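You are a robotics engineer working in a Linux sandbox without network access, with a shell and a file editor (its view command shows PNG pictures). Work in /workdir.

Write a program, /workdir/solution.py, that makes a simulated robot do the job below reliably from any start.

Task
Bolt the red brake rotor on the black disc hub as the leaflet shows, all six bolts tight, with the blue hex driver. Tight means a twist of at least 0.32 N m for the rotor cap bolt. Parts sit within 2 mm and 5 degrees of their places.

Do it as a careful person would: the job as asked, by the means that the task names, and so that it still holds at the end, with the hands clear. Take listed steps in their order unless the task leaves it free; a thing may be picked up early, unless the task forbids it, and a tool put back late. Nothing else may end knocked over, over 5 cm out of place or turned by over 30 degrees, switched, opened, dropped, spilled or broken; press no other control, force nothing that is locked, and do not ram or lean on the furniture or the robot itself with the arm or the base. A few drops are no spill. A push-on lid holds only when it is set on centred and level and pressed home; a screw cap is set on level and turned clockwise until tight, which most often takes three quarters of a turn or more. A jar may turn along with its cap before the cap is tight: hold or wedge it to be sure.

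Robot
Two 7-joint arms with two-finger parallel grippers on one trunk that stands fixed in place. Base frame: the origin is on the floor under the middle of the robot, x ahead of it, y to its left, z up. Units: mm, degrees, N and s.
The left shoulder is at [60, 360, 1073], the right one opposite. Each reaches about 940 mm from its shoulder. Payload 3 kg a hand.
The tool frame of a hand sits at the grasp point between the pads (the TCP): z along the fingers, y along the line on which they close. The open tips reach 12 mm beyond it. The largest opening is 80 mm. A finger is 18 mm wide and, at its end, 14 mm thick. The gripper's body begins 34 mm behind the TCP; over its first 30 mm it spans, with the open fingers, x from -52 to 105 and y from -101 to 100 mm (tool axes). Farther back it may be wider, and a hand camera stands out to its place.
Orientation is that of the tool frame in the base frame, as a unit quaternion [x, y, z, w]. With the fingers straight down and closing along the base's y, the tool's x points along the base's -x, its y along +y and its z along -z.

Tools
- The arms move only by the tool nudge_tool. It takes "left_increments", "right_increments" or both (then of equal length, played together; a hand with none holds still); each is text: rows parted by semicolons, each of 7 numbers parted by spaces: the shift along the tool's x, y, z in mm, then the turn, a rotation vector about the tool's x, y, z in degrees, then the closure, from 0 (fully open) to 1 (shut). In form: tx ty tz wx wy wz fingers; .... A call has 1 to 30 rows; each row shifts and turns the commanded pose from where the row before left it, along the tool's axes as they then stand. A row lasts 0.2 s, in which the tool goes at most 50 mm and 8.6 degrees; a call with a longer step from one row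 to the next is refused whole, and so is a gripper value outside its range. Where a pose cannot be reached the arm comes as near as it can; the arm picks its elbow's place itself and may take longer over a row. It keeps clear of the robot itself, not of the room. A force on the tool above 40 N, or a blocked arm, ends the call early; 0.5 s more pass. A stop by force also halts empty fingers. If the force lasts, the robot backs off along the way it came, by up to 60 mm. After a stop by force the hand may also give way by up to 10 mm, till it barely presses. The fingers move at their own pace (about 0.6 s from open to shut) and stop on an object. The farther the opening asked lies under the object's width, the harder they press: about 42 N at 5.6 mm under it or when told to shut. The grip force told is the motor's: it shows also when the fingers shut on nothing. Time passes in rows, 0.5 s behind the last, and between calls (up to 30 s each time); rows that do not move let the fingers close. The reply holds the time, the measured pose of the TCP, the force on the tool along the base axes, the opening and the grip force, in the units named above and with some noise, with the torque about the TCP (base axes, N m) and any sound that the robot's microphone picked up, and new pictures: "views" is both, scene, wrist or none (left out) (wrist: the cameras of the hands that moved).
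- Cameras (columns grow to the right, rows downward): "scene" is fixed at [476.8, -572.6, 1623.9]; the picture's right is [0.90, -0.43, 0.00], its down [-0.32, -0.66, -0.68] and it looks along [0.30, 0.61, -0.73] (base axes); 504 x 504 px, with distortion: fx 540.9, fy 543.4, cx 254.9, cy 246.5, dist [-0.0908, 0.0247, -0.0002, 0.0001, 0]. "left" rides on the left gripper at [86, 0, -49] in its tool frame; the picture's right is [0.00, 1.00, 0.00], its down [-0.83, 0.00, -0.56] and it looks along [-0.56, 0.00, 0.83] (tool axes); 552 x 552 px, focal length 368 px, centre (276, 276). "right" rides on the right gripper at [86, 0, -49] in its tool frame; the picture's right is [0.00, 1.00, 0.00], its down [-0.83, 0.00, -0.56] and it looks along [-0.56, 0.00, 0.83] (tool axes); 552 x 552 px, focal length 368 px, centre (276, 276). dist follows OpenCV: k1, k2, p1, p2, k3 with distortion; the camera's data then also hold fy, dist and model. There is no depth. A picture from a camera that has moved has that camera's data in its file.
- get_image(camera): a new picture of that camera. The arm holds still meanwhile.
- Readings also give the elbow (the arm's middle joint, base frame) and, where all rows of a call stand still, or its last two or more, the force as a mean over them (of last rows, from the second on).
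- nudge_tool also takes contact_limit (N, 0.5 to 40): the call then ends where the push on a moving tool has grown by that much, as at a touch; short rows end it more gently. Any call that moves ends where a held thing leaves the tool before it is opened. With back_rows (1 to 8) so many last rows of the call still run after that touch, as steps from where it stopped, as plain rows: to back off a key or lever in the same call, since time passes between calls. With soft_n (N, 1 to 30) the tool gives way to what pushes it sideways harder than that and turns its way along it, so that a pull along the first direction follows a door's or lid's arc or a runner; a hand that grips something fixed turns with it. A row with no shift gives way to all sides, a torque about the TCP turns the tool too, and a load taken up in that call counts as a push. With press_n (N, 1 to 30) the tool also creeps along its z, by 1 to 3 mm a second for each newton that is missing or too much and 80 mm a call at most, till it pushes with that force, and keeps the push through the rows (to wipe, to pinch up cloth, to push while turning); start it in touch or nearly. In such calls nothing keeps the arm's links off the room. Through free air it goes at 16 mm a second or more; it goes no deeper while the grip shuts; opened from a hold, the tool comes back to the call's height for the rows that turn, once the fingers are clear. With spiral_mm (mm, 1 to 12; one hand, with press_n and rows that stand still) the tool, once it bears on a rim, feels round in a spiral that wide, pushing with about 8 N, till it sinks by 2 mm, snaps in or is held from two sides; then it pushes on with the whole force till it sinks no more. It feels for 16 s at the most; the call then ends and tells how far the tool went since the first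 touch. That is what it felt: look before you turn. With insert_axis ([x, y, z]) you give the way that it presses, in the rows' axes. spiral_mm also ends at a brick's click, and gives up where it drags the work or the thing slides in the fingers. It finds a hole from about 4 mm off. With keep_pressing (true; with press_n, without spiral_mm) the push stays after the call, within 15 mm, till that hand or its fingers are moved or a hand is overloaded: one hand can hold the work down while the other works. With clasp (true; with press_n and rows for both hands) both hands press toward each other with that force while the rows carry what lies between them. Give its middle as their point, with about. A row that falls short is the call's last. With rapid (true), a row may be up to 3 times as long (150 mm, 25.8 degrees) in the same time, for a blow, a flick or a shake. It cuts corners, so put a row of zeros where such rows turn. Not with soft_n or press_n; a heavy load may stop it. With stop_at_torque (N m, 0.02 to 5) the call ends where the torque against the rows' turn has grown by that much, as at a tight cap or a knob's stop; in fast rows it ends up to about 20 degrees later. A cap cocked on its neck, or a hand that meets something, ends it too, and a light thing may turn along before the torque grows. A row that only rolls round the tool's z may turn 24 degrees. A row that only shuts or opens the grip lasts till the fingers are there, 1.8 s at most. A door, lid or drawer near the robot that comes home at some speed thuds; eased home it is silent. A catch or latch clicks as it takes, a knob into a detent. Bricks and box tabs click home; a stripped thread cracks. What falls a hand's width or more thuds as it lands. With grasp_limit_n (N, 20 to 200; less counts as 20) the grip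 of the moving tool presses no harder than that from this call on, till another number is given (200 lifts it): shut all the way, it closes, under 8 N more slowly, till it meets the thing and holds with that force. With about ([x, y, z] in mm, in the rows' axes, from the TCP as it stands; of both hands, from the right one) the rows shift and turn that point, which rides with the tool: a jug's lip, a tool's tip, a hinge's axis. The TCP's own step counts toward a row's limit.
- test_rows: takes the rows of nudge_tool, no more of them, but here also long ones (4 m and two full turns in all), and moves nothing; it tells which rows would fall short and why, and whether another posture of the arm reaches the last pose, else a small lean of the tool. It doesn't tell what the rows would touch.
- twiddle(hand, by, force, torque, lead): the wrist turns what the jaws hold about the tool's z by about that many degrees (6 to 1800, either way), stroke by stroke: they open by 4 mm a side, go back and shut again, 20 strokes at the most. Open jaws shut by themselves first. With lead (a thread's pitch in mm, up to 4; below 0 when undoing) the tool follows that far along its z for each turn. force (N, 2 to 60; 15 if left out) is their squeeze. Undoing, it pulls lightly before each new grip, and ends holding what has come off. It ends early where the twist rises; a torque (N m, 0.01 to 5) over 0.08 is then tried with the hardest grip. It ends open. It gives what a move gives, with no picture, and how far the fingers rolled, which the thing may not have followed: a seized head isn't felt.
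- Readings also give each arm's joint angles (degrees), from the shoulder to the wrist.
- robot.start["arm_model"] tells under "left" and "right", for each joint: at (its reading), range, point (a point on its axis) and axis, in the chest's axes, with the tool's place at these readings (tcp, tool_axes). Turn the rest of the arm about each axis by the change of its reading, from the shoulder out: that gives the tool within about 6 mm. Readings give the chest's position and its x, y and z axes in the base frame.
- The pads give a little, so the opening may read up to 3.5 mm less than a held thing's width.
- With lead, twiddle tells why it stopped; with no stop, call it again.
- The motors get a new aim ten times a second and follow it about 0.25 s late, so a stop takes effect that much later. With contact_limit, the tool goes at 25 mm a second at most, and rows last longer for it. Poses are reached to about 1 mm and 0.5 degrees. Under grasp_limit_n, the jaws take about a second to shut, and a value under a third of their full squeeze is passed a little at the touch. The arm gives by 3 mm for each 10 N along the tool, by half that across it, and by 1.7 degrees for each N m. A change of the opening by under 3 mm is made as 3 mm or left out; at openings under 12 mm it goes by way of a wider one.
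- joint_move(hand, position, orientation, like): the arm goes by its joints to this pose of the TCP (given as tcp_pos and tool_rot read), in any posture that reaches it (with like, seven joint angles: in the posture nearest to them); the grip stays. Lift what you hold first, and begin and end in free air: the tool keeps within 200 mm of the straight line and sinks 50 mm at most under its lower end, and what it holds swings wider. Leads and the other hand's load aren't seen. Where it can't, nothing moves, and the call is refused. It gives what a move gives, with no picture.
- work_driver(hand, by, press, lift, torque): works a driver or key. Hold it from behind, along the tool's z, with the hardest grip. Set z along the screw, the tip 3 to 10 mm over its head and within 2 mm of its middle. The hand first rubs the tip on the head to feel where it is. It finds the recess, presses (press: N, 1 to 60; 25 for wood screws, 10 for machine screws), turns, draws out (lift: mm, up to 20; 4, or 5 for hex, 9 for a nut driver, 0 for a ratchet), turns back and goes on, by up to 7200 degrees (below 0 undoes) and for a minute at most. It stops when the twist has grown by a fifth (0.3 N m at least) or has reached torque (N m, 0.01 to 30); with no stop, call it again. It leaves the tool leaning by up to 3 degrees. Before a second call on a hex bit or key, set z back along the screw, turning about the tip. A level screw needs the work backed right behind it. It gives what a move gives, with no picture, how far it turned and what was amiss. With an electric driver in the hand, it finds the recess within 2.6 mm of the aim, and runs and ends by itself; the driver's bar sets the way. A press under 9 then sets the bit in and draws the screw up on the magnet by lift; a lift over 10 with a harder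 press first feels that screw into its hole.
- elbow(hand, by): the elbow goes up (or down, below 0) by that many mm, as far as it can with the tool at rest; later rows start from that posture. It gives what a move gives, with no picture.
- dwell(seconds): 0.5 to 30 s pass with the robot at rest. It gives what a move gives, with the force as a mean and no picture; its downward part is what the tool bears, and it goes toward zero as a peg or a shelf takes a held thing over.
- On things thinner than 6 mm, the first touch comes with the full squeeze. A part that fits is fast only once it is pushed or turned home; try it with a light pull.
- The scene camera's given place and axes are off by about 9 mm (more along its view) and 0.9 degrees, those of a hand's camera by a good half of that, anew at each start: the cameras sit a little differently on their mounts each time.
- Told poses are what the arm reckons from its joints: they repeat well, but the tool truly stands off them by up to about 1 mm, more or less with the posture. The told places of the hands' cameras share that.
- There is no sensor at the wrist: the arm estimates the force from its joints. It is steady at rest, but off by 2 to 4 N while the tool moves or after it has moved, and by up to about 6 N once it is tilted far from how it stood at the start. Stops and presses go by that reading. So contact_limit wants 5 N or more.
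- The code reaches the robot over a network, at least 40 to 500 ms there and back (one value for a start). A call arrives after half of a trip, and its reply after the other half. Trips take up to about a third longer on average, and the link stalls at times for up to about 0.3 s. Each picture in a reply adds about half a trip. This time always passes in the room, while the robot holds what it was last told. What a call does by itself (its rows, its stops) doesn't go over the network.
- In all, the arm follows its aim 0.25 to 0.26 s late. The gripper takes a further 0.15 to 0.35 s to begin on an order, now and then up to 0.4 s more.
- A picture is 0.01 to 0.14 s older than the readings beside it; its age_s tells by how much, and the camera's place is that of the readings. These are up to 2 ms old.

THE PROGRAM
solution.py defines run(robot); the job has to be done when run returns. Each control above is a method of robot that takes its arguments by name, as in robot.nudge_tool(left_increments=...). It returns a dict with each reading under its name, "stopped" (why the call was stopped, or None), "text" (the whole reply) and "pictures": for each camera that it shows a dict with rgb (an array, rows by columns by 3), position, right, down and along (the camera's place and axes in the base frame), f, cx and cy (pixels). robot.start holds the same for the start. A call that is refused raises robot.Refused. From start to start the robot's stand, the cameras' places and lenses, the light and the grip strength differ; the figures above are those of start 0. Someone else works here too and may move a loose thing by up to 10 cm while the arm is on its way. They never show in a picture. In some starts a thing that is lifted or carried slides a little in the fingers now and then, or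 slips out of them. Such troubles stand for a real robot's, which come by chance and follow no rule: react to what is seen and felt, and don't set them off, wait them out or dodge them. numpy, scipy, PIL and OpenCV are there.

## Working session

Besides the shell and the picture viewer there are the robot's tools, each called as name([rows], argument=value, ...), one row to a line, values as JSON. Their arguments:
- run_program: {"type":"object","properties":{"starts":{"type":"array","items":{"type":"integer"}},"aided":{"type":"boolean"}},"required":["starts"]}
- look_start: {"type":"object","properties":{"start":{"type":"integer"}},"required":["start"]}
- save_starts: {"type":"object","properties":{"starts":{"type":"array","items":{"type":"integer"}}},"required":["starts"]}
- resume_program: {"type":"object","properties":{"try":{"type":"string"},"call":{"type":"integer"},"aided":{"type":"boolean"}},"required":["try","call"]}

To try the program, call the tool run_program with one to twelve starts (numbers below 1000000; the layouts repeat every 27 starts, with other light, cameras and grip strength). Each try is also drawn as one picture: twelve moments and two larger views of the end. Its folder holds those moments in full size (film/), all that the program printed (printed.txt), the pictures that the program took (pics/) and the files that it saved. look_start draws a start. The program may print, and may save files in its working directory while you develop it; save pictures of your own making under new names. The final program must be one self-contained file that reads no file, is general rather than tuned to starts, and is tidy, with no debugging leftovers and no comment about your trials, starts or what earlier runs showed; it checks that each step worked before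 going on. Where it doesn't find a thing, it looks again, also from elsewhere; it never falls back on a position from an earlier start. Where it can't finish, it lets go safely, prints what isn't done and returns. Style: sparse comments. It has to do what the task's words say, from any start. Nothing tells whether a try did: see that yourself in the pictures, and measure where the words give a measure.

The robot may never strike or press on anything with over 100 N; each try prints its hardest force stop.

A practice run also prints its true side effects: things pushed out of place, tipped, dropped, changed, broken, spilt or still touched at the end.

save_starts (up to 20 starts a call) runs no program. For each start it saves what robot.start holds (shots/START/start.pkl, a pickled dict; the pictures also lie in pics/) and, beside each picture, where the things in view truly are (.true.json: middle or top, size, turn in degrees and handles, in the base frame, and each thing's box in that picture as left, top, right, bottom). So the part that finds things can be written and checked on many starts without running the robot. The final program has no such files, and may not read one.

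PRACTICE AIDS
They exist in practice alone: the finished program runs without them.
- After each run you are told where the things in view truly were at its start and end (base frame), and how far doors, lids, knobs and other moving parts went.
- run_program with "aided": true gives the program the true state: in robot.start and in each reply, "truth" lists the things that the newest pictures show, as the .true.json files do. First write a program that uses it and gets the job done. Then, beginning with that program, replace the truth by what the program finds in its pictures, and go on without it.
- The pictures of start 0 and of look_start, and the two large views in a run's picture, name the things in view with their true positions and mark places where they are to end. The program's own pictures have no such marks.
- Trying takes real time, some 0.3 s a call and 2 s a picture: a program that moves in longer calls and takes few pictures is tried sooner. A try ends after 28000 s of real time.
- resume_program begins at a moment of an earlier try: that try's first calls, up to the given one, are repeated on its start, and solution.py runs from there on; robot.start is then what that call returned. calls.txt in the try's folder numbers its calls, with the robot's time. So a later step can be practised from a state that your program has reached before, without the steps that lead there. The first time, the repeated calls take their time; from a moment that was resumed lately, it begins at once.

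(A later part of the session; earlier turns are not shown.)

```bash
cd /workdir; ls; wc -l dev/*.py; cat build.sh; cat dev/a_head.py dev/b_vis.py
```

```text
build.sh
dev
dev_018
dev_024
dev_031
dev_032
pics
resume.sh
runs
shots
solution.py
start0
v
    75 dev/a_head.py
   257 dev/b_vis.py
    60 dev/base.py
   109 dev/c_parts.py
   177 dev/d_arm.py
    27 dev/e1.py
    14 dev/e10.py
    34 dev/e2.py
    21 dev/e3.py
    26 dev/e4.py
    21 dev/e5.py
    20 dev/e6.py
    17 dev/e7.py
    15 dev/e8.py
    27 dev/e9.py
   559 dev/e_job.py
    56 dev/load.py
    16 dev/log.py
    44 dev/m1.py
    25 dev/m2.py
    33 dev/m3.py
    12 dev/m4.py
     8 dev/mont.py
    13 dev/multi.py
    35 dev/off.py
    12 dev/show.py
    19 dev/t1.py
    24 dev/t10.py
    15 dev/t11.py
    11 dev/t12.py
    13 dev/t13.py
    11 dev/t14.py
    10 dev/t15.py
    20 dev/t16.py
    31 dev/t2.py
    21 dev/t20.py
    28 dev/t21.py
    13 dev/t22.py
    12 dev/t23.py
    21 dev/t24.py
    14 dev/t25.py
     8 dev/t26.py
    17 dev/t27.py
    12 dev/t28.py
    58 dev/t3.py
    15 dev/t30.py
    12 dev/t31.py
    22 dev/t32.py
    10 dev/t33.py
    25 dev/t34.py
    44 dev/t35.py
    13 dev/t36.py
    13 dev/t4.py
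    12 dev/t5.py
    14 dev/t6.py
    11 dev/t7.py
    13 dev/t8.py
    15 dev/t9.py
    98 dev/z_debug.py
  2388 total
#!/bin/bash
# build.sh [final | extra files]
cd /workdir
if [ "$1" = final ]; then cat dev/{a_head,b_vis,c_parts,d_arm,e_job}.py | grep -v '#D$' > solution.py
else cat dev/{a_head,b_vis,c_parts,d_arm,e_job,z_debug}.py "$@" > solution.py; fi
python3 -c "import ast;ast.parse(open('solution.py').read())" && wc -l solution.py
"""Bolts the brake rotor on the disc hub: the left arm sets the rotor, the right arm fits and drives the bolts."""
import cv2
import numpy as np
from scipy.ndimage import map_coordinates
from scipy.optimize import least_squares
from scipy.spatial.transform import Rotation

UP = np.array([0.0, 0.0, 1.0])
DOWN = np.diag([-1.0, 1.0, -1.0])


class Trouble(Exception):
    pass


def vec(x=0.0, y=0.0, z=0.0):
    return np.array([x, y, z], float)


def rot(axis, degrees):
    return Rotation.from_euler(axis, degrees, degrees=True).as_matrix()


def spin(vector):
    return Rotation.from_rotvec(vector, degrees=True).as_matrix()


def polar(radius, degrees, z=0.0):
    a = np.radians(degrees)
    return np.stack(np.broadcast_arrays(radius * np.cos(a), radius * np.sin(a), z), -1)


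def bearing(v):
    return np.degrees(np.arctan2(v[1], v[0]))


def level(v):
    return np.hypot(v[0], v[1])


def wrap(angle, period=360.0):
    return (angle + period / 2) % period - period / 2


def unit(v):
    return v / (np.linalg.norm(v, axis=-1, keepdims=True) + 1e-9)


class Pose:
    def __init__(self, p, R=np.eye(3)):
        self.p, self.R = np.array(p, float), np.array(R, float)

    def __call__(self, points):
        return np.asarray(points, float) @ self.R.T + self.p

    def __matmul__(self, other):
        return Pose(self(other.p), self.R @ other.R)

    def inverse(self):
        return Pose(-self.p @ self.R, self.R.T)

    def moved(self, shift, turn=(0, 0, 0)):
        return Pose(self.p + shift, spin(turn) @ self.R)

    @property
    def yaw(self):
        return bearing(self.R[:, 0])

    @property
    def tilt(self):
        return np.degrees(np.arccos(min(1.0, abs(self.R[2, 2]))))


def upright(p, yaw):
    return Pose(p, rot('z', yaw))


# ---------------------------------------------------------------- pictures

CHANNELS = {'light': (.33, .34, .33), 'dark': (-.33, -.34, -.33), 'red': (1, -.7, -.3), 'blue': (-.7, -.3, 1),
            'wood': (1, -.3, -.7), 'cool': (0, .5, .5)}
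CAMERA = Pose([86, 0, -48.9], Rotation.from_matrix([[0, -.8271, -.5621], [1, 0, 0], [0, -.5621, .8271]]).as_matrix())


class View:
    """A hand camera's picture. mount, the camera's offset from its told place, is shared by its pictures."""

    def __init__(self, picture, mount, opening):
        axes = np.array([picture['right'], picture['down'], picture['along']]).T
        self.told = Pose(picture['position'], Rotation.from_matrix(axes).as_matrix())
        self.tool = self.told @ CAMERA.inverse()
        self.rgb = picture['rgb'].astype(np.float32)
        self.f, self.centre = picture['f'], np.array([picture['cx'], picture['cy']]) - 0.5
        self.mount, self.opening = mount, opening
        self.cache = {'all': np.ones(self.rgb.shape[:2], np.float32)}
        self.cache['free'] = self.cache['all'].copy()
        for side in (1, -1):
            for ys, zs in (((-.5, 15), (-5, 12)), ((8, 30), (-34, -4))):
                self.hide(self.tool(box((-9.5, 9.5), side * (opening / 2 + np.array(ys)), zs)))

    def hide(self, solid):
        cv2.fillConvexPoly(self.cache['free'], cv2.convexHull(self.project(solid).astype(np.int32)), 0)

    def camera(self, mount=None):
        mount = self.mount if mount is None else mount
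        return self.told @ Pose(mount[:3], spin(mount[3:]))

    def project(self, points, mount=None):
        q = self.camera(mount).inverse()(points)
        return q[..., :2] / np.maximum(q[..., 2:], 1.0) * self.f + self.centre

    def channel(self, name):
        if name not in self.cache:
            if name in CHANNELS:
                image = cv2.GaussianBlur(self.rgb @ np.float32(CHANNELS[name]), (0, 0), 0.7)
            elif name == 'black':
                light = self.channel('light')
                image = np.clip(2.6 - 3 * light / np.median(light), 0, 1)
            elif name == 'log':
                image = np.log(self.channel('light') + 8)
            elif name == 'gloom':
                image = -60 * self.channel('log')
            else:
                image = self.channel(name[:-4]) / (self.channel('light') + 15)
            self.cache[name] = image
        return self.cache[name]

    def sample(self, name, uv):
        return map_coordinates(self.channel(name), [uv[..., 1], uv[..., 0]], order=1)

    def plan(self, name, centre, half, step):
        """The level plane through centre as seen from above (rows along y), and where the picture covers it."""
        axis = np.arange(-half, half + step / 2, step)
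        grid = np.dstack([*np.meshgrid(axis, axis), np.zeros((len(axis),) * 2)]) + centre
        uv = self.project(grid).astype(np.float32)
        image, free = (cv2.remap(self.channel(n), uv[..., 0], uv[..., 1], cv2.INTER_LINEAR) for n in (name, 'free'))
        return image, free > 0.99


class Edge:
    """A closed flat outline, counterclockwise round where the channel is high, on a wall that deep."""

    def __init__(self, points, channel, wall=0.0, step=4.0):
        ring = np.vstack([points, points[:1]])
        s = np.r_[0, np.cumsum(np.linalg.norm(np.diff(ring, axis=0), axis=1))]
        at = np.linspace(0, s[-1], max(6, int(s[-1] / step)), endpoint=False) + 0.3

        def on_ring(d):
            return np.stack([np.interp(d, s, ring[:, i], period=s[-1]) for i in range(3)], -1)

        self.points, self.tangents = on_ring(at), unit(on_ring(at + step / 4) - on_ring(at - step / 4))
        self.channel, self.wall = channel, wall

    def samples(self, camera):
        outward = np.cross(self.tangents, UP)
        sight = self.points - camera.p
        shows_wall = np.sum(outward * sight, 1) < 0
        normals = unit(np.cross(sight, self.tangents))
        return self.points - np.outer(shows_wall, UP) * self.wall, normals


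class Solid:
    """A convex body on which the channel is high; it is seen by its silhouette."""

    def __init__(self, points, channel, step=4.0):
        self.points, self.channel, self.step = np.reshape(points, (-1, 3)), channel, step

    def samples(self, camera):
        q = camera.inverse()(self.points)
        hull = cv2.convexHull(np.float32(q[:, :2] / np.maximum(q[:, 2:], 1.0)), returnPoints=False).ravel()
        ring = self.points[np.r_[hull, hull[0]]]
        s = np.r_[0, np.cumsum(np.linalg.norm(np.diff(ring, axis=0), axis=1))]
        at = np.arange(self.step / 2, s[-1], self.step)
        points = np.stack([np.interp(at, s, ring[:, i]) for i in range(3)], -1)
        tangents = np.diff(ring, axis=0)[np.searchsorted(s, at) - 1]
        return points, unit(np.cross(tangents, points - camera.p))


class Line:
    """A straight edge; the channel falls toward outward."""

    def __init__(self, start, end, outward, channel, n=10):
        self.points, self.outward, self.channel = np.linspace(start, end, n), outward, channel

    def samples(self, camera):
        normals = unit(np.cross(self.points - camera.p, self.points[-1] - self.points[0]))
        return self.points, normals * np.sign(normals @ self.outward)[:, None]


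def circle(radius, centre=(0, 0, 0), n=24):
    return polar(radius, np.arange(n) * 360 / n) + centre


def cylinder(radius, low, high, centre=(0, 0, 0)):
    return np.vstack([circle(radius, vec(z=z) + centre) for z in (low, high)])


def box(xs, ys, zs):
    return np.array([[x, y, z] for x in xs for y in ys for z in zs], float)


def find_edges(view, model, pose, reach, within='free'):
    """Model points in view, their normals in the picture, and the best edge within reach pixels of each."""
    camera = pose.inverse() @ view.camera()
    offsets = np.arange(-reach - 1.5, reach + 1.6, 0.5)
    found = []
    for channel in sorted({piece.channel for piece in model}):
        points, normals = map(np.vstack, zip(*(piece.samples(camera) for piece in model if piece.channel == channel)))
        uv = view.project(pose(points))
        normals = unit((normals @ camera.R)[:, :2])
        line = uv[:, None] + offsets[:, None] * normals[:, None]
        seen = view.sample(within, line[:, [0, -1]]).min(1) > 0.99
        points, normals, uv, line = points[seen], normals[seen], uv[seen], line[seen]
        profile = view.sample(channel, line)
        fall, inner = profile[:, :-4] - profile[:, 4:], offsets[2:-2]
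        peaks = (fall[:, 1:-1] >= fall[:, :-2]) & (fall[:, 1:-1] > fall[:, 2:])
        best = np.argmax(peaks * fall[:, 1:-1] * np.exp(-0.5 * (inner[1:-1] / reach) ** 2), 1) + 1
        row = np.arange(len(best))
        a, b, c = fall[row, best - 1], fall[row, best], fall[row, best + 1]
        offset = inner[best] + 0.25 * (a - c) / np.minimum(a - 2 * b + c, -1e-6)
        weight = peaks[row, best - 1] * np.clip((b - 2) / (4 + 0.1 * view.sample('light', uv)), 0, 1)
        found.append(np.c_[points, normals, uv + np.clip(offset, -reach, reach)[:, None] * normals, weight])
    return np.vstack(found)


LEVEL, FLAT, FREE = (0, 1, 2, 5), (0, 1, 5), (0, 1, 2, 3, 4, 5)


def pad_outline(opening):
    edges = [((8.7, 9.55, -3), (8.7, 9.5, 9.5), (0, 1, 0)), ((-7.5, 8, -4.75), (7.5, 8, -4.75), (0, 1, 0)),
             ((8.7, 7.5, 11.06), (8.7, 1.5, 11.06), (0, 0, 1)), ((-8.7, 1.5, -4.3), (-8.7, 6.5, -4.3), (-1, 0, 0))]
    return [Line(*((np.add(p, vec(y=opening / 2)) * side) for p in (a, b)), np.multiply(out, side), 'dark')
            for side in ([1, 1, 1], [1, -1, 1]) for a, b, out in edges]


def softened(miss, scale):
    return np.sign(miss) * scale * np.sqrt(np.log1p((miss / scale) ** 2))


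def misses(view, pose, edges, mount=None):
    return np.sum((view.project(pose(edges[:, :3]), mount) - edges[:, 5:7]) * edges[:, 3:5], 1)


def match(model, views, pose):
    """The share of the outline that lies on edges, in the picture where it is least."""
    found = [(v, find_edges(v, model, pose, 2)) for v in views]
    return min(np.sum((abs(misses(v, pose, e)) < 1) & (e[:, 7] > 0.25)) / max(len(e), 10) for v, e in found)


def fit(model, views, pose, free=LEVEL, reaches=(6, 4, 2.5, 2), calibrate=False):
    """Refines the free parts of a pose and, on request, the camera's mount."""
    mount, n = views[0].mount, len(free)

    def changed(x):
        step = np.zeros(6)
        step[list(free)] = x[:n]
        return pose.moved(step[:3], step[3:])

    def cost(x):
        at, trial = changed(x), mount + x[n:] if calibrate else None
        miss = np.concatenate([misses(v, fixed or at, e, trial) for v, fixed, e in found])
        prior = trial / np.repeat([5, .5 if model else .01], 3) if calibrate else []
        return np.r_[softened(miss, reach / 4) * np.sqrt(weights), prior, x[:n] * 0.02]

    for reach in reaches:
        found = [(v, None, find_edges(v, model, pose, reach)) for v in views if model]
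        if calibrate:
            found += [(v, v.tool, find_edges(v, pad_outline(v.opening), v.tool, reach, 'all')) for v in views]
        weights = np.concatenate([e[:, 7] for _, _, e in found])
        if weights.sum() < 4:
            break
        x = least_squares(cost, np.zeros(n + 6 * calibrate), x_scale='jac', max_nfev=15).x
        pose = changed(x)
        if calibrate:
            mount += x[n:]
    return pose


def seat_camera(view):
    """Finds the camera's place on its mount from the finger pads in its picture."""
    camera = view.tool.inverse() @ view.camera()
    points, normals = map(np.vstack, zip(*(line.samples(camera) for line in pad_outline(view.opening))))
    across = 3 * unit((normals @ camera.R)[:, :2])
    shifts = box(*[np.arange(-16, 16.5)] * 2, np.arange(-20, 20.5))
    q = camera.inverse()(points) - shifts[:, None]
    uv = np.float32(q[..., :2] / q[..., 2:] * view.f + view.centre)
    step = np.clip(view.sample('log', uv + across) - view.sample('log', uv - across), -.2, .6)
    step = step.reshape(len(shifts), 8, -1).mean(2)
    view.mount[:3] += shifts[np.argmax(step[:, [0, 1, 4, 5]].min(1) + step.mean(1))]
    fit([], [view], view.tool, (), calibrate=True)


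def stencil(polygons, half, step, yaw):
    """A plan-view template from (outline, value) pairs."""
    fine, size = step / 4, int(half / step) * 2 + 1
    image = np.zeros((size * 4,) * 2, np.float32)
    for outline, value in polygons:
        pixels = (outline @ rot('z', yaw).T)[:, :2] / fine + size * 2 - 0.5
        cv2.fillPoly(image, [np.round(pixels).astype(np.int32)], value)
    return cv2.resize(image, (size, size), interpolation=cv2.INTER_AREA)


def correlate(image, template):
    return cv2.filter2D(np.float32(image), -1, template, borderType=cv2.BORDER_CONSTANT)


def peak(score, centre, step):
    row, column = np.unravel_index(np.argmax(score), score.shape)
    return score[row, column], centre + vec(column - score.shape[1] // 2, row - score.shape[0] // 2) * step


def search(views, mark, polygons, size, centre, half, step, heights, yaws):
    """The level pose at which a template's marked parts show mark(view) and its negative parts do not."""
    templates = [stencil(polygons, size, step, yaw) for yaw in yaws]
    templates = [t / np.where(t > 0, t[t > 0].sum(), -t[t < 0].sum()) for t in templates]
    best = -1.0, None
    for z in heights:
        at = vec(centre[0], centre[1], z)
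        plans = [mark(view, at, half + size, step) for view in views]
        image = sum(p * seen for p, seen in plans) / np.maximum(sum(seen for _, seen in plans), 1)
        for yaw, template in zip(yaws, templates):
            score, p = peak(correlate(image, np.float32(template)), at, step)
            if score > best[0]:
                best = score, upright(p, yaw)
    return best[1], best[0]


def tint(name, low, high):
    def mark(view, *where):
        image, seen = view.plan(name + 'ness', *where)
        return np.clip((image - low) / (high - low), 0, 1), seen
    return mark
```

```bash
cd /workdir; cat dev/c_parts.py
```

```text
# ---------------------------------------------------------------- the parts

HOLE_RADIUS = 22.0
HOLES = -3.0 + 60 * np.arange(6)

# Rotor: the origin is the middle of its top face. A window is given by radius and the angles of its two sides.
WINDOW = np.array([[29.5, -15, 14], [31, -19.2, 19.6], [34, -18.7, 23.7], [36, -17.8, 25.9], [39, -16.1, 29.5],
                   [42, -14.5, 32.5], [45, -12.7, 35.7], [48, -11.1, 38.4], [51, -9.2, 41.3], [54, -7.5, 43.9],
                   [57, -5.6, 46.6], [60, -3.9, 48.8], [62, -2.5, 48.6], [63, 0, 46]])
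WINDOWS = [np.vstack([polar(WINDOW[:, 0], WINDOW[:, 2]), polar(63, np.arange(42, 0, -4)),
                      polar(WINDOW[::-1, 0], WINDOW[::-1, 1]), polar(29.5, np.arange(-10, 14, 5))]) @ rot('z', a)
           for a in range(0, 360, 60)]
ROTOR = ([Edge(w, 'red', wall=2) for w in WINDOWS]
         + [Edge(circle(65.2, n=90), 'red'), Edge(circle(79.7, n=90), 'light', wall=0.8)]
         + [Edge(circle(2.4, polar(69 if k % 2 else 74.5, 10 * k, -0.3)), 'dark', step=2.5) for k in range(36)])
ROTOR_PLAN = [(circle(80), -1), (circle(65), 1), (circle(18), -1)] + [(w, -1) for w in WINDOWS]
PEG_HEIGHT = 30.0


def find_rotor(views, centre, half, heights):
    guess, score = search(views, tint('red', .45, .8), ROTOR_PLAN, 82, centre, half, 2.5, heights, range(-30, 30, 5))
    return guess if score > 0.35 else None


# Hub: the origin is on its axis, level with the tops of the six bosses.
HUB_HEIGHT, UNDER_FLANGE = 121.0, -21.6
CAP = [Solid(cylinder(9.45, 4.8, 9.8), 'light', 2)]
FLANGES = [Solid(cylinder(29, z, z + 3.3), 'dark') for z in (UNDER_FLANGE, -71.5)]
HUB_BODY = CAP + FLANGES
HUB_HOLES = [Edge(circle(2.3, polar(HOLE_RADIUS, a)), 'dark', step=1.5) for a in HOLES]


def find_hub(views, centre, half, z):
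    step, score = 2.0, 0
    for height, outer, inner, weight in ((-19, 27, 0, 1), (-70, 27, 0, 1), (9, 7, 0, -.7), (0, 21, 14, .7),
                                         (-19, 42, 34, -1), (-70, 42, 34, -1)):
        plans = [view.plan('black', vec(centre[0], centre[1], z + height), half + 44, step) for view in views]
        image = sum(p * seen for p, seen in plans) / np.maximum(sum(seen for _, seen in plans), 1)
        ring = stencil([(circle(outer), 1), (circle(inner), 0)], outer + 2, step, 0)
        score = score + weight * correlate(image, ring / ring.sum())
    score, p = peak(score, vec(centre[0], centre[1], z), step)
    return Pose(p) if score > 1.0 else None


def fit_hub(views, guess):
    body = fit(HUB_BODY, views, guess, (0, 1, 2), (9, 6, 4, 2.5))

    def hole_contrast(yaw):
        holes = body.p + polar(HOLE_RADIUS, HOLES + yaw)[:, None]
        return sum(np.median(v.sample('log', v.project(holes + circle(3.5, n=12))), 1).sum()
                   - v.sample('log', v.project(holes + circle(1, n=6))).mean(1).sum() for v in views)

    yaw = max(np.arange(-30, 30), key=hole_contrast)
    return fit(HUB_BODY + HUB_HOLES, views, upright(body.p, yaw), reaches=(3, 2, 2))


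def oblong(x, y):
    return np.array([[-x, -y, 0], [x, -y, 0], [x, y, 0], [-x, y, 0]], float)


# Rack: the origin is the middle of its top face; it runs along its y.
RACK_HEIGHT = 18.0
SLOTS = [vec(y=y) for y in range(70, -71, -28)]
RACK = [Solid(box((-7.1, 7.1), (-81.8, 81.8), (-RACK_HEIGHT, 0)), 'wood', 3)]


def head_at(top):
    return Edge(circle(4.0, top - UP * 0.7), 'cool', step=1.2)


# Bolt: the origin is the middle of the head's top.
HEAD_HEIGHT, BOLT_LENGTH = 5.0, 13.0
HEAD = [head_at(vec())]
SHANK = [Solid(cylinder(2.35, 0.35 - BOLT_LENGTH, -6), 'cool', 0.5)]


def find_rack(views, centre, half, heights):
    plan = [(oblong(32, 102), -1), (oblong(8, 82), 1)]
    middles = np.asarray(heights) - RACK_HEIGHT / 2
    guess, score = search(views, tint('wood', .1, .3), plan, 108, centre, half, 2.0, middles, range(-45, 46, 3))
    return guess.moved(UP * RACK_HEIGHT / 2) if score > 0.55 else None


# Driver: the origin is the middle of the handle, which runs along its x. Block: the origin is the mouth of its hole.
def rounded_box(x, y, z, r):
    ball = np.vstack([circle(r * np.cos(a), vec(z=r * np.sin(a)), 16) for a in np.radians(np.arange(-90, 91, 22.5))])
    return box((r - x, x - r), (r - y, y - r), (r - z, z - r))[:, None] + ball


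TIP = vec(z=-113.7)
HANDLE = [Solid(rounded_box(38.7, 8.25, 9.35, 4.5), 'blue', 1.5)]
SHAFT = [Solid(cylinder(1.65, 0, 35), 'gloom', 1), Line((-1.75, -0.7, 0), (-1.75, 0.7, 0), (-1, 0, 0), 'gloom', 30)]
BLOCK_HEIGHT = 39.5
BLOCK = [Solid(box((-15.9, 15.9), (-15.9, 15.9), (-BLOCK_HEIGHT, 0)), 'wood', 3)]


def find_driver(views, centre, half, heights):
    plan = [(oblong(52, 26), -1), (oblong(40, 9), 1)]
    guess, score = search(views, tint('blue', .25, .55), plan, 60, centre, half, 2.0, heights, range(0, 180, 6))
    return guess if score > 0.45 else None


def shaft_end(view, handle):
    """Follows the dark shaft outward; gives how far its end lies off the model's tip, along the handle."""
    along = np.arange(25, -35, -0.25)
    light = view.sample('log', view.project(handle(TIP + np.outer(along, vec(1)))))
    return along[np.argmax(light > np.median(light[:40]) + 0.5)] + 1.75
```

```bash
cd /workdir; cat dev/d_arm.py
```

```text
# ---------------------------------------------------------------- the arms

REACH, ROLLS = 709.0, (-112, 195)
FINGERTIP, PAD_HEEL = 12.0, vec(-9, 0, -4.75)
GRIP_WIDTHS = {'rotor': 17.3, 'bolt': 7.2, 'driver': 17.0}
# Boxes (x range, y range, front z) in the tool frame; each runs back along the arm without end.
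HAND = [((-22, 22), (-104, 104), -34), ((-52, 0), (-18, 18), -38), ((0, 105), (-15, 15), -38),
        ((-44, 44), (-44, 44), -100), ((-75, -20), (-75, -20), -105)]


def hand_pose(p, yaw, pitch=0.0):
    """Fingers down. At yaw 0 the camera is on the robot's side; a pitch swings the fingers away from the camera."""
    return Pose(p, rot('z', yaw) @ rot('y', -pitch) @ DOWN)


def gap(boxes, points):
    x, y, z = points.T
    return min(np.sqrt((x - np.clip(x, *xs)) ** 2 + (y - np.clip(y, *ys)) ** 2 + np.maximum(z - front, 0) ** 2).min(initial=999)
               for xs, ys, front in boxes)


def hand_clearance(tool, points):
    return gap(HAND, tool.inverse()(points))


def finger_clearance(tool, opening, points):
    return gap([((-9.2, 9.2), sorted(side * (opening / 2 + np.array(ys))), front) for side in (1, -1)
                for ys, front in (((0, 14.5), FINGERTIP), ((8, 30), -4))], tool.inverse()(points))


class Arm:
    def __init__(self, robot, side):
        self.robot, self.side, self.hand = robot, side, 1 if side == 'right' else -1
        self.shoulder = robot.start['chest position'] + vec(60, -360 * self.hand)
        self.mount, self.bias = np.zeros(6), vec()
        self.closure, self.opening, self.floor, self.holds = 0.0, 80.0, 1000.0, None
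        self.read(robot.start)
        self.aim = self.source = self.pose
        seat_camera(View(robot.start['pictures'][side], self.mount, self.width))

    def read(self, reply):
        names = 'tcp_pos', 'tool_rot', 'gripper_width', 'ft_force', 'torque'
        p, quaternion, self.width, self.force, torque = (reply[f'{self.side}_{name}'] for name in names)
        self.pose = Pose(p + self.bias, Rotation.from_quat(quaternion).as_matrix())
        self.twist = -self.pose.R[:, 2] @ torque

    def spare(self, pose):
        """How much farther the arm could stretch at this pose."""
        x, y, z = pose.inverse()(self.shoulder) + vec(z=207)
        return REACH - np.hypot(z, np.hypot(x, y) - 88)

    def split(self, pose):
        """Place, lean (a rotation vector) and yaw, the yaw unwound to the wrist's range."""
        lean = unit(np.cross(pose.R[:, 2], UP)) * pose.tilt
        azimuth = bearing(pose.p - self.shoulder)
        roll = self.hand * (bearing(spin(-lean) @ -pose.R[:, 0]) - azimuth)
        return np.r_[pose.p, lean, azimuth + self.hand * (wrap(roll - 45) + 45)]

    def can_roll(self, pose):
        return ROLLS[0] <= self.hand * (self.split(pose)[6] - bearing(pose.p - self.shoulder)) <= ROLLS[1]

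    def reaches(self, pose):
        return self.spare(pose) >= 0 and self.can_roll(pose)

    def yaw_at(self, place, roll):
        return bearing(place - self.shoulder) + self.hand * roll

    def leaned(self, pose, pivot):
        """The pose, swung about the pivot toward the shoulder until the arm reaches it."""
        axis = unit(np.cross(UP, self.shoulder - pivot))
        for angle in np.arange(0, 45, 0.25):
            swung = Pose(pivot, spin(axis * angle)) @ pose.moved(-pivot)
            if self.spare(swung) >= 0:
                return swung
        raise Trouble(f'out of the {self.side} arm\'s reach')

    def send(self, rows, **options):
        """Runs the rows; tells whether one of the stops that were asked for ended them."""
        text = '; '.join(' '.join(f'{v:.4f}' for v in (*row, self.closure)) for row in rows)
        reply = self.robot.nudge_tool(**{f'{self.side}_increments': text}, **options)
        self.read(reply)
        stop = reply['stopped']
        if stop or 'out of reach' in reply['text']:
            self.aim = self.pose
        if self.holds and (abs(self.width - GRIP_WIDTHS[self.holds]) > 2.5 or 'left the tool' in (stop or '')):
            lost, self.holds = self.holds, None
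            raise Trouble(f'the {lost} is not in the fingers')
        if stop and 'asked' not in stop and 'left the tool' not in stop and 'contact_limit' not in options:
            raise Trouble(f'the {self.side} hand was {stop}')
        return bool(stop)

    def go(self, *goals, mm=45.0, degrees=8.0, hold=0, **options):
        poses, start = [], self.split(self.aim)
        for end in map(self.split, goals):
            step = end - start
            n = int(np.ceil(max(np.linalg.norm(step[:3]) / mm, np.linalg.norm(step[3:]) / degrees) - 1e-3))
            poses += [Pose(s[:3], spin(s[3:6]) @ rot('z', s[6]) @ DOWN) for s in np.linspace(start, end, n + 1)[1:]]
            start = end
        poses += [poses[-1] if poses else self.aim] * hold
        for first in range(0, len(poses), 30):
            rows = []
            for pose in poses[first:first + 30]:
                step, self.aim = self.aim.inverse() @ pose, pose
                rows.append([*step.p, *Rotation.from_matrix(step.R).as_rotvec(degrees=True)])
            if self.send(rows, **options):
                return True
        return False

    def travel(self, goal, **options):
        """Back along the fingers until all is clear, across, and in along the fingers."""
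        def raised(pose):
            rise = max(0, self.floor + 100 * (self.holds == 'driver') - pose.p[2])
            return self.leaned(pose @ Pose(vec(z=rise / pose.R[2, 2])), pose.p)

        self.go(raised(self.aim), raised(goal), goal, **options)

    def correct(self):
        """Takes half of the measured miss into the aim; the other half is the joints' friction."""
        turn = Rotation.from_matrix(self.pose.R @ self.aim.R.T).as_rotvec(degrees=True)
        self.aim = self.aim.moved((self.pose.p - self.aim.p) / 2, turn / 2)

    def settle(self, goal):
        for _ in range(3):
            self.go(goal, mm=4, hold=2)
            if level(self.pose.p - goal.p) < 0.4:
                break
            self.correct()

    def roll(self, angle, pivot, step, before=(), after=0, **options):
        """Turns about the tool's z through a point of the tool, clockwise as seen from above."""
        n = int(np.ceil(abs(angle) / step))
        self.aim = self.aim @ Pose(pivot + vec(z=sum(before)), rot('z', angle)) @ Pose(-pivot)
        rows = [[0, 0, z, 0, 0, 0] for z in before] + [[0, 0, 0, 0, 0, angle / n]] * n + [[0] * 6] * after
        return self.send(rows, about=pivot.round(2).tolist(), **options)

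    def touch(self, goal, mm=1.0, limit=5, slack=2):
        """Goes toward the goal until something is in the way; tells whether something is."""
        way = unit(goal.p - self.aim.p)
        for _ in range(3):
            before = self.pose.p
            if not self.go(goal, mm=mm, contact_limit=limit) or (self.pose.p - before) @ way < 1:
                break
        return (goal.p - self.pose.p) @ way > slack

    def open(self, width):
        self.closure, self.opening, self.holds = 1 - width / 80, width, None
        self.go(hold=1)

    def shut(self, name):
        self.closure = 1.0
        self.go(hold=1)
        self.holds, self.source = name, self.pose
        self.go(hold=1)

    def let_go(self):
        """Sets what the hand holds down where it was taken, and opens."""
        if self.holds:
            self.travel(self.leaned(self.source.moved(UP * 60), self.source.p), mm=25, hold=2)
            self.touch(self.source.moved(-UP), 2, 7)
        self.open(self.opening)

    def look(self):
        view = View(self.robot.get_image(camera=self.side)['pictures'][self.side], self.mount, self.width)
        self.bias += 0.5 * (view.tool.p - self.pose.p)
        self.pose = view.tool
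        self.correct()
        return view

    def look_at(self, target, distance, roll=0.0, pitch=0.0):
        R = hand_pose(target, self.yaw_at(target, roll), pitch).R
        self.travel(self.leaned(Pose(target - R @ CAMERA(vec(z=distance)), R), target), hold=2)
        return self.look()

    def park(self):
        self.travel(hand_pose(vec(400, -400 * self.hand, 1150), 0))
```

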